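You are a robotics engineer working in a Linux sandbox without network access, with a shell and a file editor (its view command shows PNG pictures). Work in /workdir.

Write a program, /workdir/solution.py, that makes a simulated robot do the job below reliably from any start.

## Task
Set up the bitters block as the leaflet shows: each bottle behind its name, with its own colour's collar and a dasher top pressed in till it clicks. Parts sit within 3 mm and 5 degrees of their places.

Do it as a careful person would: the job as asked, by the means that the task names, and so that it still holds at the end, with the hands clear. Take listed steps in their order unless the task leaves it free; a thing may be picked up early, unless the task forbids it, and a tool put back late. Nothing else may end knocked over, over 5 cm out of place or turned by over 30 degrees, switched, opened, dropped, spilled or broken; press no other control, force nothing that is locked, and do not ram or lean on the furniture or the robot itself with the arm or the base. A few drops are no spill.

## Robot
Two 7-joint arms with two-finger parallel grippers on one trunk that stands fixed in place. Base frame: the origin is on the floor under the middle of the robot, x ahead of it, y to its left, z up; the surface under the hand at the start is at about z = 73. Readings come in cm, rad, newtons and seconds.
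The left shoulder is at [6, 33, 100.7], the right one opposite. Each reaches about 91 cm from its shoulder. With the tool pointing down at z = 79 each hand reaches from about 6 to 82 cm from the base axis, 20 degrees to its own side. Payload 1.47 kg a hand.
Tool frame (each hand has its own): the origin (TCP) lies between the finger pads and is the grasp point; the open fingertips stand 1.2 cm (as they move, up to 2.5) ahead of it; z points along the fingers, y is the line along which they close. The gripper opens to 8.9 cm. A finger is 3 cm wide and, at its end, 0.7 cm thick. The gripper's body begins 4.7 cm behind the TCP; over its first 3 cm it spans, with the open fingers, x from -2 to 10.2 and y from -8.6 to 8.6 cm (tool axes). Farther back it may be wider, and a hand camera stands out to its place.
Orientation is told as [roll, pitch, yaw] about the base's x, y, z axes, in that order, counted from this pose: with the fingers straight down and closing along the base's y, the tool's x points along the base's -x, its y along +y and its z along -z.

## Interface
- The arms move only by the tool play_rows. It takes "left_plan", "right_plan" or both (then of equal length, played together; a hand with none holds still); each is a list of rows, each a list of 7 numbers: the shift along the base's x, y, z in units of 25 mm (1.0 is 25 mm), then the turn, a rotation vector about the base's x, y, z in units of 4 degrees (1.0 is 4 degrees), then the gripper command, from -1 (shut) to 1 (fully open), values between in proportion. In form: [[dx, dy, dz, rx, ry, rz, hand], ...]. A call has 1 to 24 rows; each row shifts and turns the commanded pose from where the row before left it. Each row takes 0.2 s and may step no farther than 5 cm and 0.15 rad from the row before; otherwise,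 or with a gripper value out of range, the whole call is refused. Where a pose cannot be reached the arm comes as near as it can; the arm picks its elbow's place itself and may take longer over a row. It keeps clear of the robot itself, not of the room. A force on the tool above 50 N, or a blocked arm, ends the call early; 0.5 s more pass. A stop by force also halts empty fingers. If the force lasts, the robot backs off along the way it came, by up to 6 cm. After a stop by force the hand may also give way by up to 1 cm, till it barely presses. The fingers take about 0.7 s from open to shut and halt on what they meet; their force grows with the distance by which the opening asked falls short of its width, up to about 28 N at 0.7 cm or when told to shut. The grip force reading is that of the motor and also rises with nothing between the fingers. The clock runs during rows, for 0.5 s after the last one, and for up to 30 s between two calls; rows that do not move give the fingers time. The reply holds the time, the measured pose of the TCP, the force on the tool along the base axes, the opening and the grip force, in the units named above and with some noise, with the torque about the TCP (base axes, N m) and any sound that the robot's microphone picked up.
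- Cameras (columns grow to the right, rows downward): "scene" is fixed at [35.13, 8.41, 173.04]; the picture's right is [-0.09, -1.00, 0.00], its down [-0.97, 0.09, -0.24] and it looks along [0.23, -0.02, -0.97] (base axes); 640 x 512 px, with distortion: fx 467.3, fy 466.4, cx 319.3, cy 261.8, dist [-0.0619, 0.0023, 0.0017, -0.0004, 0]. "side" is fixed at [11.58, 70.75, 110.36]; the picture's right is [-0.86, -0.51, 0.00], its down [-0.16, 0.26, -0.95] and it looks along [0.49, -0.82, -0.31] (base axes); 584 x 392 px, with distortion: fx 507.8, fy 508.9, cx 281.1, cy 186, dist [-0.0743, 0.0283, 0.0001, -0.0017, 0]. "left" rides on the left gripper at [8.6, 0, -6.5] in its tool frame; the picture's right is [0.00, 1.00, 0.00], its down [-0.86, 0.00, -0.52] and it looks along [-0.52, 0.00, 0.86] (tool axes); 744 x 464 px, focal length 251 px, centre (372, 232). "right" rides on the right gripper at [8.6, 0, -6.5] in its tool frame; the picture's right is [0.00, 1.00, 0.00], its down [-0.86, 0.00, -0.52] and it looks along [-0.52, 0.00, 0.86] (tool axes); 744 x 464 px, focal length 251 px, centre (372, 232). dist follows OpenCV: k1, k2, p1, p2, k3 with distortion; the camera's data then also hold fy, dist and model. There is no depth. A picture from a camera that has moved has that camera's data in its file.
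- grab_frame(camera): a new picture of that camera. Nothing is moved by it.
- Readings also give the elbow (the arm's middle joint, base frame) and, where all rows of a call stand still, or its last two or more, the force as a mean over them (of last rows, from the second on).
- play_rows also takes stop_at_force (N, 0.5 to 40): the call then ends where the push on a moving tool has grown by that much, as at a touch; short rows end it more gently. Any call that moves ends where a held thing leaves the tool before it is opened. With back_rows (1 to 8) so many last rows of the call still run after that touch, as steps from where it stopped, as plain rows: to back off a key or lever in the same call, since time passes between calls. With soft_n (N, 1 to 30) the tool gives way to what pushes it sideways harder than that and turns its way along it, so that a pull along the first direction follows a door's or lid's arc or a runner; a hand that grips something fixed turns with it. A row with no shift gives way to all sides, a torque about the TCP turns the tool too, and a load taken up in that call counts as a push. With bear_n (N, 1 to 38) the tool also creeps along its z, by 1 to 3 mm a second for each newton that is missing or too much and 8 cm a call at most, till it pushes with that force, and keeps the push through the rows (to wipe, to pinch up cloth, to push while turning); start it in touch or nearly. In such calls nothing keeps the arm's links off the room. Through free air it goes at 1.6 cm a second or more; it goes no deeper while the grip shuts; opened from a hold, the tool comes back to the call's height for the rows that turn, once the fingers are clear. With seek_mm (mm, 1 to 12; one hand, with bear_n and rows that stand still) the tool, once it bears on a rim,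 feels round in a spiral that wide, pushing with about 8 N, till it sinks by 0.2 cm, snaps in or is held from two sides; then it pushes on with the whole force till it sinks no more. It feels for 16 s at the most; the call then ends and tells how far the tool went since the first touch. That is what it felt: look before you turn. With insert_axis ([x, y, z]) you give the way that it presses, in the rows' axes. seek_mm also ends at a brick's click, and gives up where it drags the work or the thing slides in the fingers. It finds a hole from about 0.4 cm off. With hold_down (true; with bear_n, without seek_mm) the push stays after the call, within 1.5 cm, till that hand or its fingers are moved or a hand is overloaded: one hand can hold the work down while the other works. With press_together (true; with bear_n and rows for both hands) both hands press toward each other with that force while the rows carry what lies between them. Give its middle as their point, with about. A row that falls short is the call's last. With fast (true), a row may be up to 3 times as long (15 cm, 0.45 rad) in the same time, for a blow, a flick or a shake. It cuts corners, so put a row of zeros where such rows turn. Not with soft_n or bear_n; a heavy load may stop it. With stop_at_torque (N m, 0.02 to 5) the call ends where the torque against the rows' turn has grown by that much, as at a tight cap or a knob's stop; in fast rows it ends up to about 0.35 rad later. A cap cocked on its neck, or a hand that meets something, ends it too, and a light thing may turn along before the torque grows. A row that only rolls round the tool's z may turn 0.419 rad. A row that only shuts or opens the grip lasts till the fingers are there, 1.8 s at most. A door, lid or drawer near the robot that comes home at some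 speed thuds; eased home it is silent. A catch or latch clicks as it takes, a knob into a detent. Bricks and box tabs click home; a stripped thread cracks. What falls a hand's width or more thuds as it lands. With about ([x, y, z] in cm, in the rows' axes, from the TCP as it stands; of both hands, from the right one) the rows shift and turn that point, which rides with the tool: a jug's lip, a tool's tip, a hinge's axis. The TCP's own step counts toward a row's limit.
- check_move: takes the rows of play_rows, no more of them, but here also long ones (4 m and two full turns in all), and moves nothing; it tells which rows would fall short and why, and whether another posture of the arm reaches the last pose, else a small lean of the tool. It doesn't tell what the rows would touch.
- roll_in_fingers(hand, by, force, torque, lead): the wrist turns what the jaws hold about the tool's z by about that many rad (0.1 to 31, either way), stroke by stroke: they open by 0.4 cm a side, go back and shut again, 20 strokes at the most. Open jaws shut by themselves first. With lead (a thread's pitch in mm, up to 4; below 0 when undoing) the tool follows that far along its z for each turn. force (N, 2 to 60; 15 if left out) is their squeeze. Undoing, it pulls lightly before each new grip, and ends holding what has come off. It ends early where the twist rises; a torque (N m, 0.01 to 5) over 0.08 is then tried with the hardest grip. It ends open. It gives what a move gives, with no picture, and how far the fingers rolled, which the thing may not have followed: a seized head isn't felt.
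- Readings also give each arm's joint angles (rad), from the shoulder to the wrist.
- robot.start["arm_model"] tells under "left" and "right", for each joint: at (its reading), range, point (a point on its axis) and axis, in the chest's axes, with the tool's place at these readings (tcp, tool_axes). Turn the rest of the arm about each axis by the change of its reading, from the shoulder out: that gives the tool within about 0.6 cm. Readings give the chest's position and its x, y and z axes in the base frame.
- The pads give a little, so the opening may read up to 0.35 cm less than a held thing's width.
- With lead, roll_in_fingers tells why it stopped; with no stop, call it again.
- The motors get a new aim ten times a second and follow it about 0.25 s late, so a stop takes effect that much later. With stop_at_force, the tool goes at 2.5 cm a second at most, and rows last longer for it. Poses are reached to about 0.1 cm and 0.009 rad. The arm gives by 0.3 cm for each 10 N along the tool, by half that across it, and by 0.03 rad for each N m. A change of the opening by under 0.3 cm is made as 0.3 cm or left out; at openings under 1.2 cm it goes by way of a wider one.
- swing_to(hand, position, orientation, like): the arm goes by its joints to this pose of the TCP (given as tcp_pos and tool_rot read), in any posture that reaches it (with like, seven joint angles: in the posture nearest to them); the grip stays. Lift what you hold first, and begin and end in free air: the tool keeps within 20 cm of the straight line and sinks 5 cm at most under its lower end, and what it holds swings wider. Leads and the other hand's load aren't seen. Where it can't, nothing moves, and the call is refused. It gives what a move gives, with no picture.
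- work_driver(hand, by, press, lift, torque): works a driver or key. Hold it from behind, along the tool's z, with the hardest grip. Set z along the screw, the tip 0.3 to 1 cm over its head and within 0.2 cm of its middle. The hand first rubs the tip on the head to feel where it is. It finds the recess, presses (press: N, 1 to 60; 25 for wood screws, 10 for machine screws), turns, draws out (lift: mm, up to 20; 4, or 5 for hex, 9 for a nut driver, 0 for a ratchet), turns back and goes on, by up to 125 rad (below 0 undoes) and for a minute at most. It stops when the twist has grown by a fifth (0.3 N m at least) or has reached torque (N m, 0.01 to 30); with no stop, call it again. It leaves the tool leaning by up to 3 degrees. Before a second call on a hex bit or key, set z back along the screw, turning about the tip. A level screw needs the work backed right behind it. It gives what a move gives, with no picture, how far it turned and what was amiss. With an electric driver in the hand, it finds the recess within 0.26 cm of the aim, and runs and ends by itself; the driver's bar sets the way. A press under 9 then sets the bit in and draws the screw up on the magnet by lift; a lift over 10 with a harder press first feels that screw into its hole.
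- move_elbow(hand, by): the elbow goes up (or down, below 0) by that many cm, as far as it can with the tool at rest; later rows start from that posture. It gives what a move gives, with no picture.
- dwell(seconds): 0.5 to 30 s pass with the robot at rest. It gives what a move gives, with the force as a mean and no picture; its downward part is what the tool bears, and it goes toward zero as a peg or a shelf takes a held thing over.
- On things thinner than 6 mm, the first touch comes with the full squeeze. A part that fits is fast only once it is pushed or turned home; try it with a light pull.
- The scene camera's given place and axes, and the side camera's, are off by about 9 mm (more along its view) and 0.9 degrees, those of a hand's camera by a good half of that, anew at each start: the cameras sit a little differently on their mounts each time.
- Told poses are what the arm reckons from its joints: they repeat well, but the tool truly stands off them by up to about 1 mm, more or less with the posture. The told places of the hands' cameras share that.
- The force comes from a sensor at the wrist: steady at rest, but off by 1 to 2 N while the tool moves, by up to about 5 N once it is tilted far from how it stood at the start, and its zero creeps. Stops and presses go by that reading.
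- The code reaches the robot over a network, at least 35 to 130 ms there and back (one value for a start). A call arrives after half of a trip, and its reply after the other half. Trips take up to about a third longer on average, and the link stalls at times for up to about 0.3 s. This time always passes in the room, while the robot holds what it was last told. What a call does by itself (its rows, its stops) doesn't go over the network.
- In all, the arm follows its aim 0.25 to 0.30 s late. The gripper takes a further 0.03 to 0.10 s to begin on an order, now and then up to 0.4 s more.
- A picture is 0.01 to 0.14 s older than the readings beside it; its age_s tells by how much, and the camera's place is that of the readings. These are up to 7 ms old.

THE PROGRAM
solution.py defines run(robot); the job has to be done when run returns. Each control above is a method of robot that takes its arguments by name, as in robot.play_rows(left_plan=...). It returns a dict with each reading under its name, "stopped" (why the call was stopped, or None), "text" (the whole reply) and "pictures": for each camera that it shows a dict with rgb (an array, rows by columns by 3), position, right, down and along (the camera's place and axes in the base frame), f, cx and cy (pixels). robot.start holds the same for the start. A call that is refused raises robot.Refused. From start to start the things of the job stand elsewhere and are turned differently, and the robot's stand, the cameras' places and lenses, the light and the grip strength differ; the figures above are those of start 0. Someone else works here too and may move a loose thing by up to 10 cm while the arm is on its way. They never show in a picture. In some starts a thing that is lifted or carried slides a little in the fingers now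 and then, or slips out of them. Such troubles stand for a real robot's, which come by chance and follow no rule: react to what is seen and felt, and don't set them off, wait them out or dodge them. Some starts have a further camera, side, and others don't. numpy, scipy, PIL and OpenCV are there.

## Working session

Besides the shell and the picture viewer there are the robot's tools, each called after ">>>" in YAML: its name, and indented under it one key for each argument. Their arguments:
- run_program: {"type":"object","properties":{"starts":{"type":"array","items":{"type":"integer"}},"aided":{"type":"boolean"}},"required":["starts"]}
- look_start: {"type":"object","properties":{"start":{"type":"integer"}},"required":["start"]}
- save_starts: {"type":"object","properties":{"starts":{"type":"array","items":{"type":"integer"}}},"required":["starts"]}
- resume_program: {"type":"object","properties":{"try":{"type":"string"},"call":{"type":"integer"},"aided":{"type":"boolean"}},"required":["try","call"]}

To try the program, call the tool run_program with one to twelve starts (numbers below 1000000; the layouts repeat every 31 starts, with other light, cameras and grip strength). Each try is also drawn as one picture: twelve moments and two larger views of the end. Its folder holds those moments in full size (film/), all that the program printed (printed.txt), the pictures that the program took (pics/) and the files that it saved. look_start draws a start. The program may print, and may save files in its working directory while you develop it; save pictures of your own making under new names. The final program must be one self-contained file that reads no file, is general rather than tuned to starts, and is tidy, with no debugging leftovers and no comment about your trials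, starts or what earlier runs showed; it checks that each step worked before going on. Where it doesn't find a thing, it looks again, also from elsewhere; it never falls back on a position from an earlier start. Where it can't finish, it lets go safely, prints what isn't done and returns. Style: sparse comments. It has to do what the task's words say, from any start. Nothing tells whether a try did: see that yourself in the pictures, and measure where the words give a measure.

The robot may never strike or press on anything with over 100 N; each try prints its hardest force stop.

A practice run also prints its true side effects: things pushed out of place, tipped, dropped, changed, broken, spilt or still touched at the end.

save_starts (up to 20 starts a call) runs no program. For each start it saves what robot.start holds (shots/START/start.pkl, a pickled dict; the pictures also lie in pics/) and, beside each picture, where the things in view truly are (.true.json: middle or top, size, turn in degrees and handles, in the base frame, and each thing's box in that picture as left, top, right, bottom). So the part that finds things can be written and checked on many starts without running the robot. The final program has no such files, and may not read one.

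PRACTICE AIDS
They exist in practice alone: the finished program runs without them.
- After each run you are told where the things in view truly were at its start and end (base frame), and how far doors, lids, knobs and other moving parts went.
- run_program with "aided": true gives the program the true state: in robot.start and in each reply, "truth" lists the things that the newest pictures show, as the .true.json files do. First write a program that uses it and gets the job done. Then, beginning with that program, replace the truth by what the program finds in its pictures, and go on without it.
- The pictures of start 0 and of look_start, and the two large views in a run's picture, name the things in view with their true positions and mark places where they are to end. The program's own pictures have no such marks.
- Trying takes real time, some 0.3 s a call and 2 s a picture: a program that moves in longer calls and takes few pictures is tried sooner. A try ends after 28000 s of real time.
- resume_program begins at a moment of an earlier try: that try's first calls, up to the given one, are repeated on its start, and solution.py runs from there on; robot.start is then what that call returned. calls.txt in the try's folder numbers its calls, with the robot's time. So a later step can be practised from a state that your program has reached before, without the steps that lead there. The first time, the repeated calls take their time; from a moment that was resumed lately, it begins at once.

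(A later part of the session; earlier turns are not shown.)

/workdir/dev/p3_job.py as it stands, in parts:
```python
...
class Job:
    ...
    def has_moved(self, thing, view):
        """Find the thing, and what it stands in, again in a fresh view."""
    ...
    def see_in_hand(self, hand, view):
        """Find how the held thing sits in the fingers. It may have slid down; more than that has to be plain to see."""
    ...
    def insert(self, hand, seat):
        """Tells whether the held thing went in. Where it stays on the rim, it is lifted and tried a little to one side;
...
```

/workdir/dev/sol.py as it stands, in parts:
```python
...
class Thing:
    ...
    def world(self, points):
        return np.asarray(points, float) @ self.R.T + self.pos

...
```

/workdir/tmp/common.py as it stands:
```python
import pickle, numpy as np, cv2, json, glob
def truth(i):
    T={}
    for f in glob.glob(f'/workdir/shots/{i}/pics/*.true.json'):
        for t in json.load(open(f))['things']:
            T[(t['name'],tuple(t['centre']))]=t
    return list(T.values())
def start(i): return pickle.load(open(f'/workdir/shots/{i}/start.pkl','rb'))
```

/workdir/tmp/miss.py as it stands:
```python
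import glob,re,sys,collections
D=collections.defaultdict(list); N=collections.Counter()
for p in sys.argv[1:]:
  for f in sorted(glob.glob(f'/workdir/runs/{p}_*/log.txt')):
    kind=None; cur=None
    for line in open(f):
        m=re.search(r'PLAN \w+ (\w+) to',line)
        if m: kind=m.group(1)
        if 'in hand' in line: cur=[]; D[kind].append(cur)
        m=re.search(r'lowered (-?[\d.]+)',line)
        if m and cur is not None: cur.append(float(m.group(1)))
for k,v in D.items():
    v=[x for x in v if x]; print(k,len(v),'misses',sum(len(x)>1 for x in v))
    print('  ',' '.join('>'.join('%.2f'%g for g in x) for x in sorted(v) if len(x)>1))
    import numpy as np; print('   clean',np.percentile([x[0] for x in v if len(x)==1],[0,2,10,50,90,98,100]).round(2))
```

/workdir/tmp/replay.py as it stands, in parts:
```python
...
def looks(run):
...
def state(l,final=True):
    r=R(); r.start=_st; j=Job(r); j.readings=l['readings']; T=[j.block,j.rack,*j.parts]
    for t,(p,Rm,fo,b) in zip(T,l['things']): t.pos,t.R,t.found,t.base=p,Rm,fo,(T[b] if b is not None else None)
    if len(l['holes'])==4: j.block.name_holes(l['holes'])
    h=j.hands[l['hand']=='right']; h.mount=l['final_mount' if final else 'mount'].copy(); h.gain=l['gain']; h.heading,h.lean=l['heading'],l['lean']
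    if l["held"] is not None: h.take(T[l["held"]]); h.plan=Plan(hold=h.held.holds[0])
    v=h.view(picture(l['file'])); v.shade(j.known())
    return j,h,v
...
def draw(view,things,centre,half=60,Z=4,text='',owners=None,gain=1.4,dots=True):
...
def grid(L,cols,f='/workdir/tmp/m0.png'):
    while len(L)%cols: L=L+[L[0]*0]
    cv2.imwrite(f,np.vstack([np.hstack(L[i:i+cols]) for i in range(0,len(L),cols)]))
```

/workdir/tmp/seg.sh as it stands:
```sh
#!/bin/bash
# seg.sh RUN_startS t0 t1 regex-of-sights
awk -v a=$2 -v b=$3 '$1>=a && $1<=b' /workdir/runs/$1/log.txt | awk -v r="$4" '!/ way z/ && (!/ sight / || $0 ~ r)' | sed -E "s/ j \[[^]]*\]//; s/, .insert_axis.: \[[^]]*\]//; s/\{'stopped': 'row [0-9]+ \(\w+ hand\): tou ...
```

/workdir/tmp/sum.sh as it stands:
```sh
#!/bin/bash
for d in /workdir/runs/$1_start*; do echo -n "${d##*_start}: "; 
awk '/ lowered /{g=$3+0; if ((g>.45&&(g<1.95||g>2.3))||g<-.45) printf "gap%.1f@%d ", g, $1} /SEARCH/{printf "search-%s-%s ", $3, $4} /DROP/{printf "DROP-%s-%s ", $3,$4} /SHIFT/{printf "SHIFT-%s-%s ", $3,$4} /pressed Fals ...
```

>>> run_program:
  starts: [118,119,120,121,122,123,124,125,126,127,128,129]

```text
start 118: the program ran to its end; ended at 482 s after 264 calls; force stops 0; side effects: none; picture: runs/022_start118/film.png
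truly, at the start (base frame, cm): bitters block middle [70.0, 8.9, 75.0], turned -91.0 degrees; red dasher bottle middle [65.5, -15.1, 78.7], turned -85.0 degrees; red collar middle [51.9, 11.1, 73.6], turned -92.0 degrees; orange dasher bottle middle [74.2, 32.7, 78.7], turned -84.0 degrees; orange collar middle [60.6, 23.3, 73.6], turned -113.0 degrees; green dasher bottle middle [62.8, 33.1, 78.7], turned -47.0 degrees; green collar middle [57.4, 12.2, 73.6], turned -106.0 degrees; blue dasher bottle middle [73.6, -15.5, 78.7], turned -118.0 degrees; blue collar middle [46.3, 16.0, 73.6], turned -104.0 degrees; dasher top middle [52.3, 2.0, 75.7], turned -83.0 degrees; dasher top middle [52.9, -2.8, 75.7], turned -83.0 degrees; dasher top middle [53.5, -7.5, 75.7], turned -83.0 degrees; dasher top middle [54.1, -12.3, 75.7], turned -83.0 degrees; dasher drying rack middle [53.2, -5.2, 74.0], turned -83.0 degrees; tree arm middle [56.7, -28.3, 73.8], turned -88.0 degrees
truly, at the end (base frame, cm): bitters block middle [70.0, 8.9, 75.0], turned -91.0 degrees; red dasher bottle middle [70.2, 19.9, 80.1], turned -84.0 degrees; red collar middle [70.2, 20.0, 83.6], turned -152.0 degrees; orange dasher bottle middle [70.1, 12.5, 80.1], turned -99.0 degrees; orange collar middle [70.1, 12.6, 83.6], turned -174.0 degrees; green dasher bottle middle [70.0, 5.2, 80.1], turned -121.0 degrees; green collar middle [70.0, 5.2, 83.6], turned -60.0 degrees; blue dasher bottle middle [69.9, -2.3, 80.1], turned -103.0 degrees; blue collar middle [69.9, -2.3, 83.6], turned -104.0 degrees; dasher top middle [70.2, 19.9, 86.5], turned -4.0 degrees; dasher top middle [70.1, 12.5, 86.5], turned -8.0 degrees; dasher top middle [70.0, 5.2, 86.5], turned -37.0 degrees; dasher top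 middle [69.9, -2.3, 86.5], turned -93.0 degrees; tree arm middle [56.4, -44.2, 73.8], turned -91.0 degrees; tree arm middle [56.7, -28.3, 73.8], turned -88.0 degrees; tree arm middle [65.6, -44.1, 73.8], turned -87.0 degrees
The bitters block is set up.

start 119: the program ran to its end; ended at 498 s after 278 calls; force stops 0; side effects: none; picture: runs/022_start119/film.png
truly, at the start (base frame, cm): bitters block middle [66.1, -6.4, 75.0], turned -90.0 degrees; red dasher bottle middle [55.0, -21.3, 78.7], turned -21.0 degrees; red collar middle [54.7, 10.7, 73.6], turned -91.0 degrees; orange dasher bottle middle [68.1, 16.8, 78.7], turned -79.0 degrees; orange collar middle [48.6, 18.0, 73.6], turned 68.0 degrees; green dasher bottle middle [57.7, 18.7, 78.7], turned -34.0 degrees; green collar middle [54.2, -7.4, 73.6], turned -116.0 degrees; blue dasher bottle middle [61.4, -29.1, 78.7], turned 3.0 degrees; blue collar middle [43.7, 3.4, 73.6], turned 114.0 degrees; dasher top middle [46.2, -9.5, 75.7], turned -102.0 degrees; dasher top middle [45.3, -14.2, 75.7], turned -102.0 degrees; dasher top middle [44.3, -18.9, 75.7], turned -102.0 degrees; dasher top middle [43.3, -23.6, 75.7], turned -102.0 degrees; dasher drying rack middle [44.8, -16.5, 74.0], turned -102.0 degrees; tree arm middle [51.7, -43.4, 73.8], turned -88.0 degrees; tree arm middle [60.1, -43.3, 73.8], turned -93.0 degrees
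truly, at the end (base frame, cm): bitters block middle [66.1, -6.4, 75.0], turned -90.0 degrees; red dasher bottle middle [66.2, 4.7, 80.1], turned -54.0 degrees; red collar middle [66.2, 4.7, 83.6], turned -63.0 degrees; orange dasher bottle middle [66.1, -2.7, 80.1], turned -123.0 degrees; orange collar middle [66.1, -2.8, 83.6], turned 11.0 degrees; green dasher bottle middle [66.1, -10.1, 80.1], turned -80.0 degrees; green collar middle [66.1, -10.1, 83.6], turned -86.0 degrees; blue dasher bottle middle [66.1, -17.6, 80.1], turned -57.0 degrees; blue collar middle [66.1, -17.6, 83.6], turned -6.0 degrees; dasher top middle [66.2, 4.7, 86.5], turned -165.0 degrees; dasher top middle [66.1, -2.7, 86.5], turned -161.0 degrees; dasher top middle [66.1, -10.1, 86.5], turned -27.0 degrees; dasher top middle [66.1, -17.6, 86.5], turned -116.0 degrees; tree arm middle [51.7, -43.4, 73.8], turned -88.0 degrees; tree arm middle [60.1, -43.3, 73.8], turned -93.0 degrees; tree arm middle [51.4, -59.2, 73.8], turned -91.0 degrees
The bitters block is set up.

start 120: the program ran to its end; ended at 524 s after 290 calls; force stops 0; side effects: none; picture: runs/022_start120/film.png
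truly, at the start (base frame, cm): bitters block middle [66.6, 8.3, 75.0], turned -86.0 degrees; red dasher bottle middle [60.5, -13.3, 78.7], turned 78.0 degrees; red collar middle [43.7, 12.8, 73.6], turned -64.0 degrees; orange dasher bottle middle [70.5, 31.0, 78.7], turned -174.0 degrees; orange collar middle [42.0, 22.4, 73.6], turned -112.0 degrees; green dasher bottle middle [60.0, 32.1, 78.7], turned 33.0 degrees; green collar middle [51.4, 13.8, 73.6], turned -104.0 degrees; blue dasher bottle middle [71.0, -13.4, 78.7], turned 23.0 degrees; blue collar middle [55.4, 23.4, 73.6], turned -59.0 degrees; dasher top middle [52.3, 0.3, 75.7], turned -87.0 degrees; dasher top middle [52.5, -4.5, 75.7], turned -87.0 degrees; dasher top middle [52.8, -9.3, 75.7], turned -87.0 degrees; dasher top middle [53.0, -14.0, 75.7], turned -87.0 degrees; dasher drying rack middle [52.7, -6.9, 74.0], turned -87.0 degrees; tree arm middle [51.7, -28.4, 73.8], turned -88.0 degrees
truly, at the end (base frame, cm): bitters block middle [66.6, 8.3, 75.0], turned -86.0 degrees; red dasher bottle middle [65.9, 19.3, 80.1], turned 138.0 degrees; red collar middle [65.9, 19.3, 83.6], turned -140.0 degrees; orange dasher bottle middle [66.4, 12.0, 80.1], turned -144.0 degrees; orange collar middle [66.4, 12.0, 83.6], turned 174.0 degrees; green dasher bottle middle [66.9, 4.6, 80.1], turned 48.0 degrees; green collar middle [66.9, 4.5, 83.6], turned -165.0 degrees; blue dasher bottle middle [67.4, -2.8, 80.1], turned 23.0 degrees; blue collar middle [67.4, -2.8, 83.6], turned -73.0 degrees; dasher top middle [65.9, 19.3, 86.5], turned -26.0 degrees; dasher top middle [66.4, 12.0, 86.5], turned -13.0 degrees; dasher top middle [66.9, 4.6, 86.5], turned -21.0 degrees; dasher top middle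 [67.4, -2.8, 86.5], turned -101.0 degrees; tree arm middle [51.4, -44.2, 73.8], turned -91.0 degrees; tree arm middle [60.6, -44.2, 73.8], turned -87.0 degrees; tree arm middle [51.7, -28.4, 73.8], turned -88.0 degrees
Trouble: the blue collar was not caught.
The bitters block is set up.

start 121: the program ran to its end; ended at 499 s after 280 calls; force stops 0; side effects: none; picture: runs/022_start121/film.png
truly, at the start (base frame, cm): bitters block middle [65.1, -4.8, 75.0], turned -103.0 degrees; red dasher bottle middle [59.6, -28.2, 78.7], turned -101.0 degrees; red collar middle [42.1, -2.8, 73.6], turned -66.0 degrees; orange dasher bottle middle [67.0, 19.1, 78.7], turned -57.0 degrees; orange collar middle [60.1, 25.1, 73.6], turned -90.0 degrees; green dasher bottle middle [58.6, 18.2, 78.7], turned -25.0 degrees; green collar middle [48.4, 4.3, 73.6], turned -98.0 degrees; blue dasher bottle middle [70.5, -30.4, 78.7], turned -163.0 degrees; blue collar middle [40.8, 4.6, 73.6], turned -97.0 degrees; dasher top middle [50.3, -14.1, 75.7], turned -91.0 degrees; dasher top middle [50.3, -18.9, 75.7], turned -91.0 degrees; dasher top middle [50.2, -23.7, 75.7], turned -91.0 degrees; dasher top middle [50.1, -28.5, 75.7], turned -91.0 degrees; dasher drying rack middle [50.2, -21.3, 74.0], turned -91.0 degrees; tree arm middle [51.7, -43.4, 73.8], turned -88.0 degrees; tree arm middle [60.1, -43.3, 73.8], turned -93.0 degrees
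truly, at the end (base frame, cm): bitters block middle [65.1, -4.8, 75.0], turned -103.0 degrees; red dasher bottle middle [67.8, 6.0, 80.1], turned -41.0 degrees; red collar middle [67.8, 6.0, 83.6], turned -142.0 degrees; orange dasher bottle middle [66.0, -1.3, 80.1], turned -104.0 degrees; orange collar middle [66.0, -1.3, 83.6], turned -167.0 degrees; green dasher bottle middle [64.3, -8.4, 80.1], turned 4.0 degrees; green collar middle [64.3, -8.4, 83.6], turned -160.0 degrees; blue dasher bottle middle [62.6, -15.6, 80.1], turned 153.0 degrees; blue collar middle [62.7, -15.7, 83.6], turned -23.0 degrees; dasher top middle [67.8, 6.0, 86.5], turned -38.0 degrees; dasher top middle [66.0, -1.3, 86.5], turned -32.0 degrees; dasher top middle [64.3, -8.4, 86.5], turned -47.0 degrees; dasher top middle [62.6, -15.6, 86.5], turned 14.0 degrees; tree arm middle [51.7, -43.4, 73.8], turned -88.0 degrees; tree arm middle [60.1, -43.3, 73.8], turned -93.0 degrees; tree arm middle [51.4, -59.2, 73.8], turned -91.0 degrees
The bitters block is set up.

start 122: the program ran to its end; ended at 488 s after 265 calls; force stops 0; side effects: none; picture: runs/022_start122/film.png
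truly, at the start (base frame, cm): bitters block middle [62.1, -6.1, 75.0], turned -85.0 degrees; red dasher bottle middle [55.7, -32.7, 78.7], turned 75.0 degrees; red collar middle [44.8, 4.3, 73.6], turned -99.0 degrees; orange dasher bottle middle [68.6, 15.5, 78.7], turned -53.0 degrees; orange collar middle [40.3, 9.5, 73.6], turned -91.0 degrees; green dasher bottle middle [58.4, 20.1, 78.7], turned -37.0 degrees; green collar middle [45.6, -1.8, 73.6], turned -85.0 degrees; blue dasher bottle middle [66.8, -30.4, 78.7], turned 92.0 degrees; blue collar middle [52.2, 12.0, 73.6], turned -82.0 degrees; dasher top middle [47.5, -9.6, 75.7], turned -82.0 degrees; dasher top middle [48.2, -14.4, 75.7], turned -82.0 degrees; dasher top middle [48.8, -19.1, 75.7], turned -82.0 degrees; dasher top middle [49.5, -23.9, 75.7], turned -82.0 degrees; dasher drying rack middle [48.5, -16.8, 74.0], turned -82.0 degrees; tree arm middle [51.7, -43.4, 73.8], turned -88.0 degrees
truly, at the end (base frame, cm): bitters block middle [62.1, -6.1, 75.0], turned -85.0 degrees; red dasher bottle middle [61.1, 5.0, 80.1], turned 145.0 degrees; red collar middle [61.1, 5.0, 83.6], turned -164.0 degrees; orange dasher bottle middle [61.9, -2.4, 80.1], turned -53.0 degrees; orange collar middle [61.8, -2.4, 83.6], turned 170.0 degrees; green dasher bottle middle [62.5, -9.8, 80.1], turned -94.0 degrees; green collar middle [62.5, -9.8, 83.6], turned -142.0 degrees; blue dasher bottle middle [63.2, -17.2, 80.1], turned 107.0 degrees; blue collar middle [63.2, -17.1, 83.6], turned -96.0 degrees; dasher top middle [61.1, 5.0, 86.5], turned -140.0 degrees; dasher top middle [61.9, -2.4, 86.5], turned -141.0 degrees; dasher top middle [62.5, -9.8, 86.5], turned -20.0 degrees; dasher top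 middle [63.2, -17.2, 86.5], turned -35.0 degrees; tree arm middle [51.7, -43.4, 73.8], turned -88.0 degrees; tree arm middle [60.1, -43.3, 73.8], turned -93.0 degrees; tree arm middle [51.4, -59.2, 73.8], turned -91.0 degrees
The bitters block is set up.

start 123: the program ran to its end; ended at 557 s after 304 calls; force stops 0; side effects: none; picture: runs/022_start123/film.png
truly, at the start (base frame, cm): bitters block middle [68.5, 10.2, 75.0], turned -86.0 degrees; red dasher bottle middle [67.4, -13.4, 78.7], turned -86.0 degrees; red collar middle [48.7, 13.8, 73.6], turned -108.0 degrees; orange dasher bottle middle [72.1, 31.0, 78.7], turned -56.0 degrees; orange collar middle [46.0, 26.0, 73.6], turned -62.0 degrees; green dasher bottle middle [64.2, 36.4, 78.7], turned -44.0 degrees; green collar middle [55.3, 20.3, 73.6], turned 44.0 degrees; blue dasher bottle middle [74.3, -12.0, 78.7], turned -171.0 degrees; blue collar middle [59.4, 29.6, 73.6], turned 9.0 degrees; dasher top middle [48.1, 5.3, 75.7], turned -83.0 degrees; dasher top middle [48.7, 0.6, 75.7], turned -83.0 degrees; dasher top middle [49.2, -4.2, 75.7], turned -83.0 degrees; dasher top middle [49.8, -9.0, 75.7], turned -83.0 degrees; dasher drying rack middle [49.0, -1.8, 74.0], turned -83.0 degrees; tree arm middle [56.7, -28.4, 73.8], turned -88.0 degrees
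truly, at the end (base frame, cm): bitters block middle [68.5, 10.2, 75.0], turned -86.0 degrees; red dasher bottle middle [67.9, 21.4, 80.1], turned -27.0 degrees; red collar middle [67.9, 21.4, 83.6], turned 3.0 degrees; orange dasher bottle middle [68.3, 13.9, 80.1], turned -70.0 degrees; orange collar middle [68.3, 14.0, 83.6], turned -57.0 degrees; green dasher bottle middle [68.8, 6.5, 80.1], turned -119.0 degrees; green collar middle [68.8, 6.5, 83.6], turned 44.0 degrees; blue dasher bottle middle [69.2, -0.8, 80.1], turned -147.0 degrees; blue collar middle [69.2, -0.8, 83.6], turned 45.0 degrees; dasher top middle [67.9, 21.4, 86.5], turned 7.0 degrees; dasher top middle [68.3, 13.9, 86.5], turned -7.0 degrees; dasher top middle [68.8, 6.5, 86.5], turned -23.0 degrees; dasher top middle [69.2, -0.8, 86.5], turned -17.0 degrees; tree arm middle [56.4, -44.2, 73.8], turned -91.0 degrees; tree arm middle [56.7, -28.4, 73.8], turned -88.0 degrees; tree arm middle [65.6, -44.2, 73.8], turned -87.0 degrees
Trouble: the red bottle is not in the fingers.
Trouble: the blue bottle is not in the fingers.
The bitters block is set up.

start 124: the program ran to its end; ended at 547 s after 310 calls; force stops 0; side effects: none; picture: runs/022_start124/film.png
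truly, at the start (base frame, cm): bitters block middle [65.4, -1.3, 75.0], turned -81.0 degrees; red dasher bottle middle [59.4, -25.6, 78.7], turned -93.0 degrees; red collar middle [42.4, 3.4, 73.6], turned -107.0 degrees; orange dasher bottle middle [69.4, 23.9, 78.7], turned -91.0 degrees; orange collar middle [49.8, 22.3, 73.6], turned -101.0 degrees; green dasher bottle middle [58.0, 21.6, 78.7], turned -29.0 degrees; green collar middle [47.6, 8.1, 73.6], turned 7.0 degrees; blue dasher bottle middle [67.1, -24.1, 78.7], turned -17.0 degrees; blue collar middle [55.2, 14.2, 73.6], turned -122.0 degrees; dasher top middle [50.3, -1.7, 74.4], turned 152.0 degrees; dasher top middle [51.3, -15.0, 75.7], turned -103.0 degrees; dasher top middle [50.2, -19.7, 75.7], turned -103.0 degrees; dasher top middle [49.1, -24.4, 75.7], turned -103.0 degrees; dasher drying rack middle [50.8, -17.3, 74.0], turned -103.0 degrees; tree arm middle [51.7, -38.4, 73.8], turned -88.0 degrees; tree arm middle [60.0, -38.4, 73.8], turned -93.0 degrees
truly, at the end (base frame, cm): bitters block middle [65.4, -1.3, 75.0], turned -81.0 degrees; red dasher bottle middle [63.8, 9.7, 80.1], turned -140.0 degrees; red collar middle [63.8, 9.7, 83.6], turned -67.0 degrees; orange dasher bottle middle [64.8, 2.4, 80.1], turned -148.0 degrees; orange collar middle [64.8, 2.5, 83.6], turned -144.0 degrees; green dasher bottle middle [66.0, -4.9, 80.1], turned -88.0 degrees; green collar middle [66.0, -4.9, 83.6], turned 39.0 degrees; blue dasher bottle middle [67.1, -12.2, 80.1], turned -62.0 degrees; blue collar middle [67.1, -12.2, 83.6], turned -136.0 degrees; dasher top middle [67.1, -12.2, 86.5], turned -169.0 degrees; dasher top middle [63.8, 9.7, 86.5], turned -167.0 degrees; dasher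 top middle [64.8, 2.4, 86.5], turned -142.0 degrees; dasher top middle [66.0, -4.9, 86.5], turned -56.0 degrees; tree arm middle [51.7, -38.4, 73.8], turned -88.0 degrees; tree arm middle [60.0, -38.4, 73.8], turned -93.0 degrees; tree arm middle [51.4, -54.2, 73.8], turned -91.0 degrees
The bitters block is set up.

start 125: the program ran to its end; ended at 464 s after 266 calls; force stops 0; side effects: none; picture: runs/022_start125/film.png
truly, at the start (base frame, cm): bitters block middle [70.3, -1.2, 75.0], turned -95.0 degrees; red dasher bottle middle [70.7, -21.2, 78.7], turned 94.0 degrees; red collar middle [56.6, 9.1, 73.6], turned -81.0 degrees; orange dasher bottle middle [77.6, 24.1, 78.7], turned -59.0 degrees; orange collar middle [49.3, 14.2, 73.6], turned -52.0 degrees; green dasher bottle middle [68.3, 21.9, 78.7], turned -45.0 degrees; green collar middle [56.8, 2.4, 73.6], turned -102.0 degrees; blue dasher bottle middle [79.5, -24.9, 78.7], turned 18.0 degrees; blue collar middle [55.4, 15.3, 73.6], turned -100.0 degrees; dasher top middle [57.7, -6.8, 75.7], turned -78.0 degrees; dasher top middle [58.7, -11.5, 75.7], turned -78.0 degrees; dasher top middle [59.7, -16.2, 75.7], turned -78.0 degrees; dasher top middle [60.7, -20.9, 75.7], turned -78.0 degrees; dasher drying rack middle [59.2, -13.9, 74.0], turned -78.0 degrees; tree arm middle [61.7, -38.3, 73.8], turned -88.0 degrees
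truly, at the end (base frame, cm): bitters block middle [70.3, -1.2, 75.0], turned -95.0 degrees; red dasher bottle middle [71.3, 9.8, 80.1], turned 137.0 degrees; red collar middle [71.3, 9.8, 83.6], turned -156.0 degrees; orange dasher bottle middle [70.7, 2.5, 80.1], turned -95.0 degrees; orange collar middle [70.7, 2.4, 83.6], turned -41.0 degrees; green dasher bottle middle [70.1, -4.9, 80.1], turned -120.0 degrees; green collar middle [70.1, -4.9, 83.6], turned -56.0 degrees; blue dasher bottle middle [69.2, -12.2, 80.1], turned 19.0 degrees; blue collar middle [69.2, -12.3, 83.6], turned -147.0 degrees; dasher top middle [71.3, 9.8, 86.5], turned -20.0 degrees; dasher top middle [70.7, 2.5, 86.5], turned -40.0 degrees; dasher top middle [70.1, -4.9, 86.5], turned -33.0 degrees; dasher top middle [69.2, -12.2, 86.5], turned -77.0 degrees; tree arm middle [61.7, -38.3, 73.8], turned -88.0 degrees; tree arm middle [61.4, -54.2, 73.8], turned -91.0 degrees; tree arm middle [70.1, -38.3, 73.8], turned -93.0 degrees
The bitters block is set up.

start 126: the program ran to its end; ended at 487 s after 264 calls; force stops 0; side effects: none; picture: runs/022_start126/film.png
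truly, at the start (base frame, cm): bitters block middle [66.6, -1.2, 75.0], turned -95.0 degrees; red dasher bottle middle [64.0, -25.3, 78.7], turned -111.0 degrees; red collar middle [48.1, 4.9, 73.6], turned -101.0 degrees; orange dasher bottle middle [71.9, 21.4, 78.7], turned -68.0 degrees; orange collar middle [50.0, 12.1, 73.6], turned -113.0 degrees; green dasher bottle middle [63.8, 21.8, 78.7], turned 122.0 degrees; green collar middle [57.5, 4.3, 73.6], turned 159.0 degrees; blue dasher bottle middle [80.2, -27.3, 78.7], turned 118.0 degrees; blue collar middle [49.7, 17.6, 73.6], turned -77.0 degrees; dasher top middle [48.3, -1.7, 75.7], turned -84.0 degrees; dasher top middle [48.8, -6.4, 75.7], turned -84.0 degrees; dasher top middle [49.4, -11.2, 75.7], turned -84.0 degrees; dasher top middle [49.9, -16.0, 75.7], turned -84.0 degrees; dasher drying rack middle [49.1, -8.8, 74.0], turned -84.0 degrees
truly, at the end (base frame, cm): bitters block middle [66.6, -1.2, 75.0], turned -95.0 degrees; red dasher bottle middle [67.7, 9.9, 80.1], turned -124.0 degrees; red collar middle [67.7, 9.9, 83.6], turned -175.0 degrees; orange dasher bottle middle [67.0, 2.4, 80.1], turned -68.0 degrees; orange collar middle [67.0, 2.4, 83.6], turned -178.0 degrees; green dasher bottle middle [66.3, -4.8, 80.1], turned 139.0 degrees; green collar middle [66.3, -4.8, 83.6], turned -114.0 degrees; blue dasher bottle middle [65.7, -12.2, 80.1], turned 117.0 degrees; blue collar middle [65.7, -12.1, 83.6], turned -124.0 degrees; dasher top middle [67.7, 9.9, 86.5], turned -141.0 degrees; dasher top middle [67.0, 2.4, 86.5], turned -141.0 degrees; dasher top middle [66.3, -4.8, 86.5], turned -141.0 degrees; dasher top middle [65.7, -12.2, 86.5], turned -5.0 degrees; tree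 arm middle [56.7, -38.3, 73.8], turned -88.0 degrees; tree arm middle [56.4, -54.2, 73.8], turned -91.0 degrees; tree arm middle [65.1, -38.3, 73.8], turned -93.0 degrees
The bitters block is set up.

start 127: the program ran to its end; ended at 502 s after 281 calls; force stops 0; side effects: none; picture: runs/022_start127/film.png
truly, at the start (base frame, cm): bitters block middle [63.9, 2.7, 75.0], turned -106.0 degrees; red dasher bottle middle [59.0, -23.0, 78.7], turned -88.0 degrees; red collar middle [56.3, 22.7, 73.6], turned -72.0 degrees; orange dasher bottle middle [68.6, 29.2, 78.7], turned 145.0 degrees; orange collar middle [47.5, 27.8, 73.6], turned 34.0 degrees; green dasher bottle middle [60.7, 31.4, 78.7], turned -72.0 degrees; green collar middle [48.7, 14.5, 73.6], turned -83.0 degrees; blue dasher bottle middle [66.5, -21.0, 78.7], turned 2.0 degrees; blue collar middle [54.3, 28.4, 73.6], turned -81.0 degrees; dasher top middle [41.4, 11.4, 75.7], turned -90.0 degrees; dasher top middle [41.4, 6.6, 75.7], turned -90.0 degrees; dasher top middle [41.4, 1.8, 75.7], turned -90.0 degrees; dasher top middle [41.4, -3.0, 75.7], turned -90.0 degrees; dasher drying rack middle [41.4, 4.2, 74.0], turned -90.0 degrees; tree arm middle [51.7, -33.4, 73.8], turned -88.0 degrees; tree arm middle [60.1, -33.3, 73.8], turned -93.0 degrees
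truly, at the end (base frame, cm): bitters block middle [63.9, 2.7, 75.0], turned -106.0 degrees; red dasher bottle middle [66.8, 13.4, 80.1], turned -119.0 degrees; red collar middle [66.8, 13.3, 83.6], turned -117.0 degrees; orange dasher bottle middle [64.8, 6.3, 80.1], turned 131.0 degrees; orange collar middle [64.8, 6.2, 83.6], turned 62.0 degrees; green dasher bottle middle [62.9, -0.9, 80.1], turned -76.0 degrees; green collar middle [62.9, -0.9, 83.6], turned -39.0 degrees; blue dasher bottle middle [60.9, -8.0, 80.1], turned 16.0 degrees; blue collar middle [60.9, -8.1, 83.6], turned -172.0 degrees; dasher top middle [66.8, 13.4, 86.5], turned -15.0 degrees; dasher top middle [64.8, 6.3, 86.5], turned -14.0 degrees; dasher top middle [62.9, -0.9, 86.5], turned -20.0 degrees; dasher top middle [60.9, -8.0, 86.5], turned -134.0 degrees; tree arm middle [51.4, -49.2, 73.8], turned -91.0 degrees; tree arm middle [51.7, -33.4, 73.8], turned -88.0 degrees; tree arm middle [60.6, -49.1, 73.8], turned -87.0 degrees
The bitters block is set up.

start 128: the program ran to its end; ended at 513 s after 282 calls; force stops 0; side effects: none; picture: runs/022_start128/film.png
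truly, at the start (base frame, cm): bitters block middle [71.7, 9.3, 75.0], turned -86.0 degrees; red dasher bottle middle [63.3, -12.3, 78.7], turned -161.0 degrees; red collar middle [61.2, 29.2, 73.6], turned -94.0 degrees; orange dasher bottle middle [71.3, 31.2, 78.7], turned -93.0 degrees; orange collar middle [53.3, 36.0, 73.6], turned -93.0 degrees; green dasher bottle middle [63.8, 36.6, 78.7], turned 9.0 degrees; green collar middle [61.3, 2.7, 73.6], turned -112.0 degrees; blue dasher bottle middle [61.7, -5.1, 78.7], turned 4.0 degrees; blue collar middle [49.7, 24.5, 73.6], turned -99.0 degrees; dasher top middle [54.1, 1.7, 75.7], turned -115.0 degrees; dasher top middle [52.0, -2.7, 75.7], turned -115.0 degrees; dasher top middle [50.0, -7.0, 75.7], turned -115.0 degrees; dasher top middle [47.9, -11.3, 75.7], turned -115.0 degrees; dasher drying rack middle [51.0, -4.8, 74.0], turned -115.0 degrees; tree arm middle [56.7, -28.3, 73.8], turned -88.0 degrees; tree arm middle [65.1, -28.3, 73.8], turned -93.0 degrees
truly, at the end (base frame, cm): bitters block middle [71.8, 9.3, 75.0], turned -86.0 degrees; red dasher bottle middle [71.0, 20.2, 80.1], turned -117.0 degrees; red collar middle [71.0, 20.2, 83.6], turned -35.0 degrees; orange dasher bottle middle [71.5, 13.0, 80.1], turned -78.0 degrees; orange collar middle [71.5, 13.0, 83.6], turned -46.0 degrees; green dasher bottle middle [72.0, 5.6, 80.1], turned -24.0 degrees; green collar middle [72.1, 5.5, 83.6], turned -130.0 degrees; blue dasher bottle middle [72.6, -1.7, 80.1], turned -26.0 degrees; blue collar middle [72.7, -1.8, 83.6], turned -141.0 degrees; dasher top middle [71.0, 20.2, 86.5], turned -160.0 degrees; dasher top middle [71.5, 13.0, 86.5], turned -25.0 degrees; dasher top middle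 [72.0, 5.6, 86.5], turned 3.0 degrees; dasher top middle [72.6, -1.7, 86.5], turned -146.0 degrees; tree arm middle [56.4, -44.2, 73.8], turned -91.0 degrees; tree arm middle [56.7, -28.3, 73.8], turned -88.0 degrees; tree arm middle [65.6, -44.1, 73.8], turned -87.0 degrees
Trouble: the green bottle did not go in.
The bitters block is set up.

start 129: the program ran to its end; ended at 477 s after 269 calls; force stops 0; side effects: none; picture: runs/022_start129/film.png
truly, at the start (base frame, cm): bitters block middle [63.6, 3.8, 75.0], turned -87.0 degrees; red dasher bottle middle [59.3, -21.6, 78.7], turned -86.0 degrees; red collar middle [53.8, 13.9, 73.6], turned -113.0 degrees; orange dasher bottle middle [69.0, 30.2, 78.7], turned -79.0 degrees; orange collar middle [47.6, 14.3, 73.6], turned -72.0 degrees; green dasher bottle middle [58.7, 25.3, 78.7], turned -107.0 degrees; green collar middle [49.8, 8.2, 73.6], turned -102.0 degrees; blue dasher bottle middle [69.1, -18.1, 78.7], turned -21.0 degrees; blue collar middle [42.4, 13.5, 73.6], turned -95.0 degrees; dasher top middle [46.4, 0.2, 75.7], turned -78.0 degrees; dasher top middle [47.4, -4.5, 75.7], turned -78.0 degrees; dasher top middle [48.4, -9.2, 75.7], turned -78.0 degrees; dasher top middle [49.4, -13.9, 75.7], turned -78.0 degrees; dasher drying rack middle [47.9, -6.9, 74.0], turned -78.0 degrees; tree arm middle [51.7, -33.4, 73.8], turned -88.0 degrees; tree arm middle [60.0, -33.4, 73.8], turned -93.0 degrees
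truly, at the end (base frame, cm): bitters block middle [63.6, 3.8, 75.0], turned -87.0 degrees; red dasher bottle middle [63.1, 14.9, 80.1], turned -115.0 degrees; red collar middle [63.1, 14.9, 83.6], turned -67.0 degrees; orange dasher bottle middle [63.4, 7.5, 80.1], turned -48.0 degrees; orange collar middle [63.4, 7.6, 83.6], turned -42.0 degrees; green dasher bottle middle [63.8, 0.1, 80.1], turned -75.0 degrees; green collar middle [63.8, 0.2, 83.6], turned -71.0 degrees; blue dasher bottle middle [64.3, -7.3, 80.1], turned 41.0 degrees; blue collar middle [64.3, -7.3, 83.6], turned 162.0 degrees; dasher top middle [63.1, 14.9, 86.5], turned -121.0 degrees; dasher top middle [63.4, 7.5, 86.5], turned -137.0 degrees; dasher top middle [63.8, 0.1, 86.5], turned -137.0 degrees; dasher top middle [64.3, -7.3, 86.5], turned -137.0 degrees; tree arm middle [51.4, -49.2, 73.8], turned -91.0 degrees; tree arm middle [51.7, -33.4, 73.8], turned -88.0 degrees; tree arm middle [60.6, -49.2, 73.8], turned -87.0 degrees
The bitters block is set up.
```

```bash
cd /workdir; for r in 022_start120 022_start123 022_start128; do grep -n -E "TROUBLE|SEARCH" runs/$r/log.txt; done; python tmp/miss.py 022 2>&1 | tail -30; bash tmp/sum.sh 022 | tail -30
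```

```text
324: 291.5 TROUBLE pick the blue collar was not caught
325: 291.5 TROUBLE attempt the blue collar was not caught
328: 294.5 SEARCH blue collar
95:  96.7 TROUBLE attempt the red bottle is not in the fingers
97:  97.9 SEARCH red bottle
214: 207.7 TROUBLE attempt the blue bottle is not in the fingers
217: 209.9 SEARCH blue bottle
175: 171.8 TROUBLE attempt the green bottle did not go in
bottle 49 misses 17
   2.08>-0.11 2.11>-0.05 2.14>-0.04 2.15>-0.00 2.15>0.04 2.16>-0.04 2.17>-0.08 2.19>0.00 2.21>-0.07 2.21>0.04 2.21>0.05 2.24>0.06 2.24>0.07 2.26>0.05 2.27>-0.07 2.27>0.07 2.31>2.19
   clean [-0.13 -0.13 -0.07  0.04  0.12  0.17  0.18]
collar 48 misses 2
   2.73>2.64>2.68>2.68>-0.06 2.82>0.05
   clean [-0.24 -0.18 -0.12 -0.    0.1   0.14  0.15]
top 48 misses 3
   1.17>1.18>-0.08 1.37>1.37>1.37>1.37>1.40>1.38>1.38>1.37>1.37>1.36>0.11 1.42>0.28
   clean [-0.14 -0.1   0.    0.16  0.36  0.42  0.44]
118: 478.1
119: pickF pickF 492.9
120: search-blue-collar 520.3
121: 496.4
122: gap1.4@368 486.9
123: search-red-bottle search-blue-bottle gap2.7@301 gap2.6@305 gap2.7@309 gap2.7@313 552.4
124: search-blue-top gap1.4@339 gap1.4@343 gap1.4@348 gap1.4@352 gap1.4@356 gap1.4@360 gap1.4@364 gap1.4@368 gap1.4@373 gap1.4@377 545.0
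125: gap2.8@215 459.8
126: 483.9
127: gap1.2@467 gap1.2@471 497.8
128: gap2.3@167 509.0
129: 475.9
```

```bash
cd /workdir; bash tmp/seg.sh 022_start120 275 305 "blue collar"; echo; bash tmp/seg.sh 022_start124 300 400 "blue top|blue bottle" | grep -v "#" | cut -c1-140; echo; bash tmp/seg.sh 022_start123 290 318 "collar|bottle" | grep -v "#"| cut -c1-140
```

```text
 279.2 lowered -0.07 [ 0.07 -0.02 -0.07] heading 30 lean 20
 279.2 inserted True
 279.2 #146 play r 1 [66.99 4.64 86.1 ] F [ 0.5 0.2 -0.1] w 4.44 
 280.2 #147 play r 3 [66.92 4.64 90.29] F [ 0.5 0.1 -0.3] w 4.44 
 281.4 look k=37
 281.4 PLAN blue collar to blue bottle tilt 0: 0.2 right w 3.08 heading 75 slant 26
 281.4 #149 play r 10 [55.4 23.21 90.79] F [ 0.3 -0.2 -0.1] w 4.44 
 286.1 look k=38
 286.1 sight blue collar 0.68 [55.41 23.35 73. ] None q ([0.98], 1) 
 286.1 sight blue collar 0.68 [55.41 23.35 73. ] None q ([0.98], 1) 
 286.1 #151 play r 5 [55.37 23.23 79.59] F [0.5 0.1 0. ] w 4.44 
 287.9 look k=39
 287.9 sight blue collar 0.52 [55.43 23.37 73. ] None q ([0.82], 1) 
 287.9 sight blue collar 0.52 [55.43 23.37 73. ] None q ([0.82], 1) 
 287.9 #153 play r 8 s4 [55.33 23.22 76.03] F [0.6 0.1 0. ] w 4.44 
 290.2 #154 play r 1 [55.33 23.21 76.02] F [0.4 0.1 0. ] w 0.0 
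 291.5 TROUBLE pick the blue collar was not caught
 291.5 TROUBLE attempt the blue collar was not caught
 291.5 #155 play r 1 [55.33 23.21 76.03] F [0.5 0.4 0. ] w 4.53 
 292.7 #156 play r 6 [55.33 23.14 90.33] F [ 0.2 0. -0.4] w 4.53 
 294.5 SEARCH blue collar
 294.5 #157 play r 23 [ 48.05 -41.96 102.01] F [ 0.4 0. -0.3] w 4.53 
 299.8 #158 swin r 0 [ 47.98 -41.95 101.92] F [ 0.3 0.1 -0.5] w 4.53 
 301.7 #159 play l 10 [48.69 33.83 93.06] F [-0.6 -0.3 0.7] w 8.88 
 304.3 look k=40
 304.3 #161 play l 13 [47.71 14.65 92.92] F [-0.4 0.1 0.2] w 8.88 

 304.3 look k=42
 304.3 in hand [-1.27 -0. 2.88] axis [ 0.44 0. -0.9 ] q ([0.94, 0.94, 0.94, 0.94], 15) 
 304.3 sight blue bottle 0.47 [ 67.14 -12.03 74.4 ] block q ([0.72], 1) 
 311.1 lowered -0.02 [ 0.05 0.01 -0.02] heading -15 lean 26
 311.1 inserted True
 313.3 look k=43
 313.3 sight blue bottle 0.40 [ 67.17 -12.05 74.4 ] block q ([0.65], 1) 
 313.3 sight blue collar 0.38 [ 67.2 -11.95 83. ] blue bottle q ([0.72], 1) 
 313.3 PLAN red top to red bottle tilt 0: 0.6 right w 2.48 heading 90 slant 20
 321.7 look k=44
 321.7 sight blue top 0.34 [48.68 -0.71 73.51] None q ([0.64], 1) 
 323.3 look k=45
 323.3 sight blue top 0.37 [48.68 -0.76 73.51] None q ([0.67], 1) 
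 326.5 picked True [-1.51 0. 4.09]
 333.3 look k=46
 333.3 in hand [-1.51 0. 4.11] axis [ 0.34 -0. -0.94] q ([0.78, 0.77, 0.76, 0.76], 15) 
 339.8 lowered 1.37 [0.05 0.09 1.37] heading 30 lean 20
 343.6 lowered 1.37 [0.06 0.09 1.37] heading 30 lean 20
 348.8 lowered 1.37 [-0.19 -0.03 1.37] heading 30 lean 20
 352.5 lowered 1.37 [-0.13 -0.02 1.37] heading 30 lean 20
 356.3 lowered 1.40 [0.31 0.14 1.4 ] heading 30 lean 21
 360.0 lowered 1.38 [0.33 0.22 1.38] heading 30 lean 20
 364.5 lowered 1.38 [-0.2 0.19 1.38] heading 30 lean 20
 368.1 lowered 1.37 [-0.16 0.26 1.37] heading 30 lean 20
 373.4 lowered 1.37 [ 0.25 -0.05 1.37] heading 30 lean 20
 377.0 lowered 1.36 [ 0.26 -0.02 1.36] heading 30 lean 21
 382.7 lowered 0.11 [ 0.09 -0.23 0.11] heading 30 lean 20
 382.7 inserted True
 384.9 look k=47
 387.1 look k=48
 388.3 look k=49
 399.0 pressed True
 399.0 PLAN orange top to orange bottle tilt 0: 0.6 right w 2.48 heading 75 slant 20

 290.6 picked True [-1.4 0. 2.8]
 296.7 look k=40
 296.7 in hand [-1.44 0. 2.86] axis [ 0.53 -0. -0.85] q ([0.97, 0.97, 0.97, 0.96], 15) 
 296.7 sight orange bottle 0.08 [67.92 14.12 74.4 ] block q ([0.33], 1) 
 301.7 lowered 2.73 [-0.03 -0.01 2.73] heading 15 lean 32
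 305.4 lowered 2.64 [0.02 0. 2.64] heading 15 lean 32
 309.8 lowered 2.68 [-0.26 0.03 2.68] heading 15 lean 32
 313.4 lowered 2.68 [-0.15 -0.03 2.68] heading 15 lean 32
```

```bash
cd /workdir; grep -n -E "sight (red bottle|block)" runs/022_start124/log.txt | cut -c1-120| tail -24;  grep -n -E "sight (orange bottle|block)" runs/022_start123/log.txt | cut -c1-120| head -40 | tail -24; grep SURVEY runs/022_start12[34]/log.txt; cat > tmp/b8.py <<'E'
import sys,os,re; sys.path.insert(0,'/workdir/tmp')
from replay import *
out=[]
for run,k,c in (('022_start124',46,0),('022_start123',40,1)):
    l=looks(run)[k]; j,h,v=state(l); b=j.bottles[c]; j.see_in_hand(h,v); j.has_moved(b,v)
    out.append(draw(v,[b,h.held],b.world([0,0,10]),70,4,run,[b,h.held]))
    out.append(draw(v,[j.block],b.world([0,0,8]),140,2,run))
grid(out,2)
E
python tmp/b8.py
```

```text
323: 285.7  sight block 0.44 [65.52 -1.05 73.  ] None q ([0.74, 0.09, 0.06, 0.05], 4)  (0.3s)
330: 290.1  sight block 0.70 [65.44 -1.04 73.  ] None q ([1.0], 1)  (0.2s)
345: 304.3  sight block 0.67 [65.41 -1.07 73.  ] None q ([0.97], 1)  (0.0s)
354: 313.3  sight block 0.41 [65.52 -1.1  73.  ] None q ([0.71, 0.08, 0.05, 0.05], 4)  (0.3s)
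376: 333.3  sight block 0.69 [65.49 -1.02 73.  ] None q ([0.99], 1)  (0.0s)
377: 333.3  sight red bottle 0.27 [63.85 10.01 74.4 ] block q ([0.52], 1)  (0.0s)
429: 384.9  sight block 0.67 [65.6  -1.05 73.  ] None q ([0.97], 1)  (0.0s)
430: 384.9  sight red bottle 0.36 [63.83  9.84 74.4 ] block q ([0.61], 1)  (0.0s)
434: 387.1  sight block 0.70 [65.46 -1.1  73.  ] None q ([1.0], 1)  (0.0s)
435: 387.1  sight red bottle 0.48 [63.84  9.91 74.4 ] block q ([0.73], 1)  (0.0s)
439: 388.3  sight block 0.70 [65.53 -1.05 73.  ] None q ([1.0], 1)  (0.0s)
440: 388.3  sight red bottle 0.43 [63.85  9.93 74.4 ] block q ([0.68], 1)  (0.0s)
469: 415.2  sight block 0.60 [65.51 -1.05 73.  ] None q ([0.9], 1)  (0.0s)
481: 425.3  sight block 0.63 [65.54 -1.04 73.  ] None q ([0.93], 1)  (0.0s)
487: 428.9  sight block 0.70 [65.48 -1.04 73.  ] None q ([1.0], 1)  (0.0s)
492: 430.1  sight block 0.70 [65.5  -1.07 73.  ] None q ([1.0], 1)  (0.0s)
523: 469.6  sight block 0.50 [65.44 -1.18 73.  ] None q ([0.8, 0.8, 0.15, 0.07], 4)  (0.3s)
533: 478.5  sight block 0.27 [65.45 -1.23 73.  ] None q ([0.57, 0.13, 0.09, 0.05], 4)  (0.7s)
538: 480.9  sight block 0.64 [65.42 -1.14 73.  ] None q ([0.94], 1)  (0.0s)
543: 482.2  sight block 0.70 [65.4  -1.15 73.  ] None q ([1.0], 1)  (0.0s)
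577: 513.6  sight block 0.55 [65.46 -1.17 73.  ] None q ([0.85], 1)  (0.0s)
586: 521.3  sight block 0.59 [65.46 -1.16 73.  ] None q ([0.89], 1)  (0.0s)
591: 525.0  sight block 0.64 [65.43 -1.12 73.  ] None q ([0.94], 1)  (0.0s)
596: 526.2  sight block 0.70 [65.45 -1.15 73.  ] None q ([1.0], 1)  (0.0s)
167: 165.6  sight block 0.44 [68.53 10.39 73.  ] None q ([0.74, 0.34, 0.26, 0.24], 4)  (0.3s)
168: 165.6  sight orange bottle 0.46 [68.26 14.06 74.4 ] block q ([0.71], 1)  (0.0s)
188: 182.3  sight block 0.46 [68.53 10.35 73.  ] None q ([0.76, 0.06, 0.04, 0.03], 4)  (0.5s)
196: 190.7  sight block 0.43 [68.44 10.37 73.  ] None q ([0.73, 0.24, 0.11, 0.08], 4)  (0.2s)
220: 212.0  sight block 0.59 [68.35 10.3  73.  ] None q ([0.89], 1)  (0.0s)
241: 229.2  sight block 0.39 [68.37 10.36 73.  ] None q ([0.69, 0.06, 0.04, 0.03], 4)  (0.2s)
249: 237.6  sight block 0.25 [68.38 10.38 73.  ] None q ([0.55, 0.07, 0.05, 0.03], 4)  (0.3s)
272: 263.3  sight block 0.43 [68.47 10.36 73.  ] None q ([0.73, 0.73, 0.59, 0.27], 4)  (0.3s)
281: 272.4  sight block 0.52 [68.57 10.36 73.  ] None q ([0.82, 0.08, 0.07, 0.03], 4)  (0.2s)
307: 296.7  sight block 0.68 [68.36 10.32 73.  ] None q ([0.98], 1)  (0.0s)
308: 296.7  sight orange bottle 0.08 [67.92 14.12 74.4 ] block q ([0.33], 1)  (0.0s)
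334: 323.5  sight block 0.14 [68.3  10.22 73.  ] None q ([0.44], 1)  (0.2s)
335: 323.5  sight orange bottle 0.44 [68.21 14.03 74.4 ] block q ([0.69], 1)  (0.0s)
358: 340.2  sight block 0.63 [68.36 10.32 73.  ] None q ([0.93], 1)  (0.0s)
367: 348.9  sight block 0.60 [68.38 10.36 73.  ] None q ([0.9], 1)  (0.0s)
388: 371.1  sight block 0.40 [68.52 10.29 73.  ] None q ([0.72, 0.7, 0.11, 0.05], 4)  (0.3s)
397: 380.4  sight block 0.43 [68.44 10.28 73.  ] None q ([0.73, 0.06, 0.02, 0.02], 4)  (0.3s)
419: 399.1  sight block 0.43 [68.45 10.35 73.  ] None q ([0.73, 0.73, 0.22, 0.22], 4)  (0.2s)
429: 407.6  sight block 0.35 [68.5  10.31 73.  ] None q ([0.68, 0.65, 0.1, 0.03], 4)  (0.3s)
435: 411.3  sight block 0.40 [68.52 10.33 73.  ] None q ([0.72, 0.7, 0.07, 0.06], 4)  (0.3s)
440: 412.7  sight block 0.41 [68.49 10.33 73.  ] None q ([0.72, 0.71, 0.14, 0.07], 4)  (0.2s)
469: 443.4  sight block 0.47 [68.42 10.35 73.  ] None q ([0.77, 0.77, 0.77, 0.16], 4)  (0.2s)
470: 443.4  sight orange bottle 0.40 [68.21 14.07 74.4 ] block q ([0.65], 1)  (0.0s)
478: 451.1  sight block 0.28 [68.44 10.37 73.  ] None q ([0.65, 0.58, 0.17, 0.1], 4)  (0.3s)
runs/022_start123/log.txt:  28.7 SURVEY left [ 0.56  0.07 -0.08] [-0.37  0.67  0.02] (103.8s)
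runs/022_start123/log.txt:  70.9 SURVEY right [ 0.46  0.13 -0.6 ] [-0.23 -0.14 -0.06] (67.8s)
runs/022_start124/log.txt:  29.9 SURVEY left [ 0.03 -0.25  0.46] [-0.49 -0.14  0.02] (91.6s)
runs/022_start124/log.txt:  71.8 SURVEY right [-0.19 -0.16  0.16] [-0.17  0.14 -0.31] (60.9s)
```

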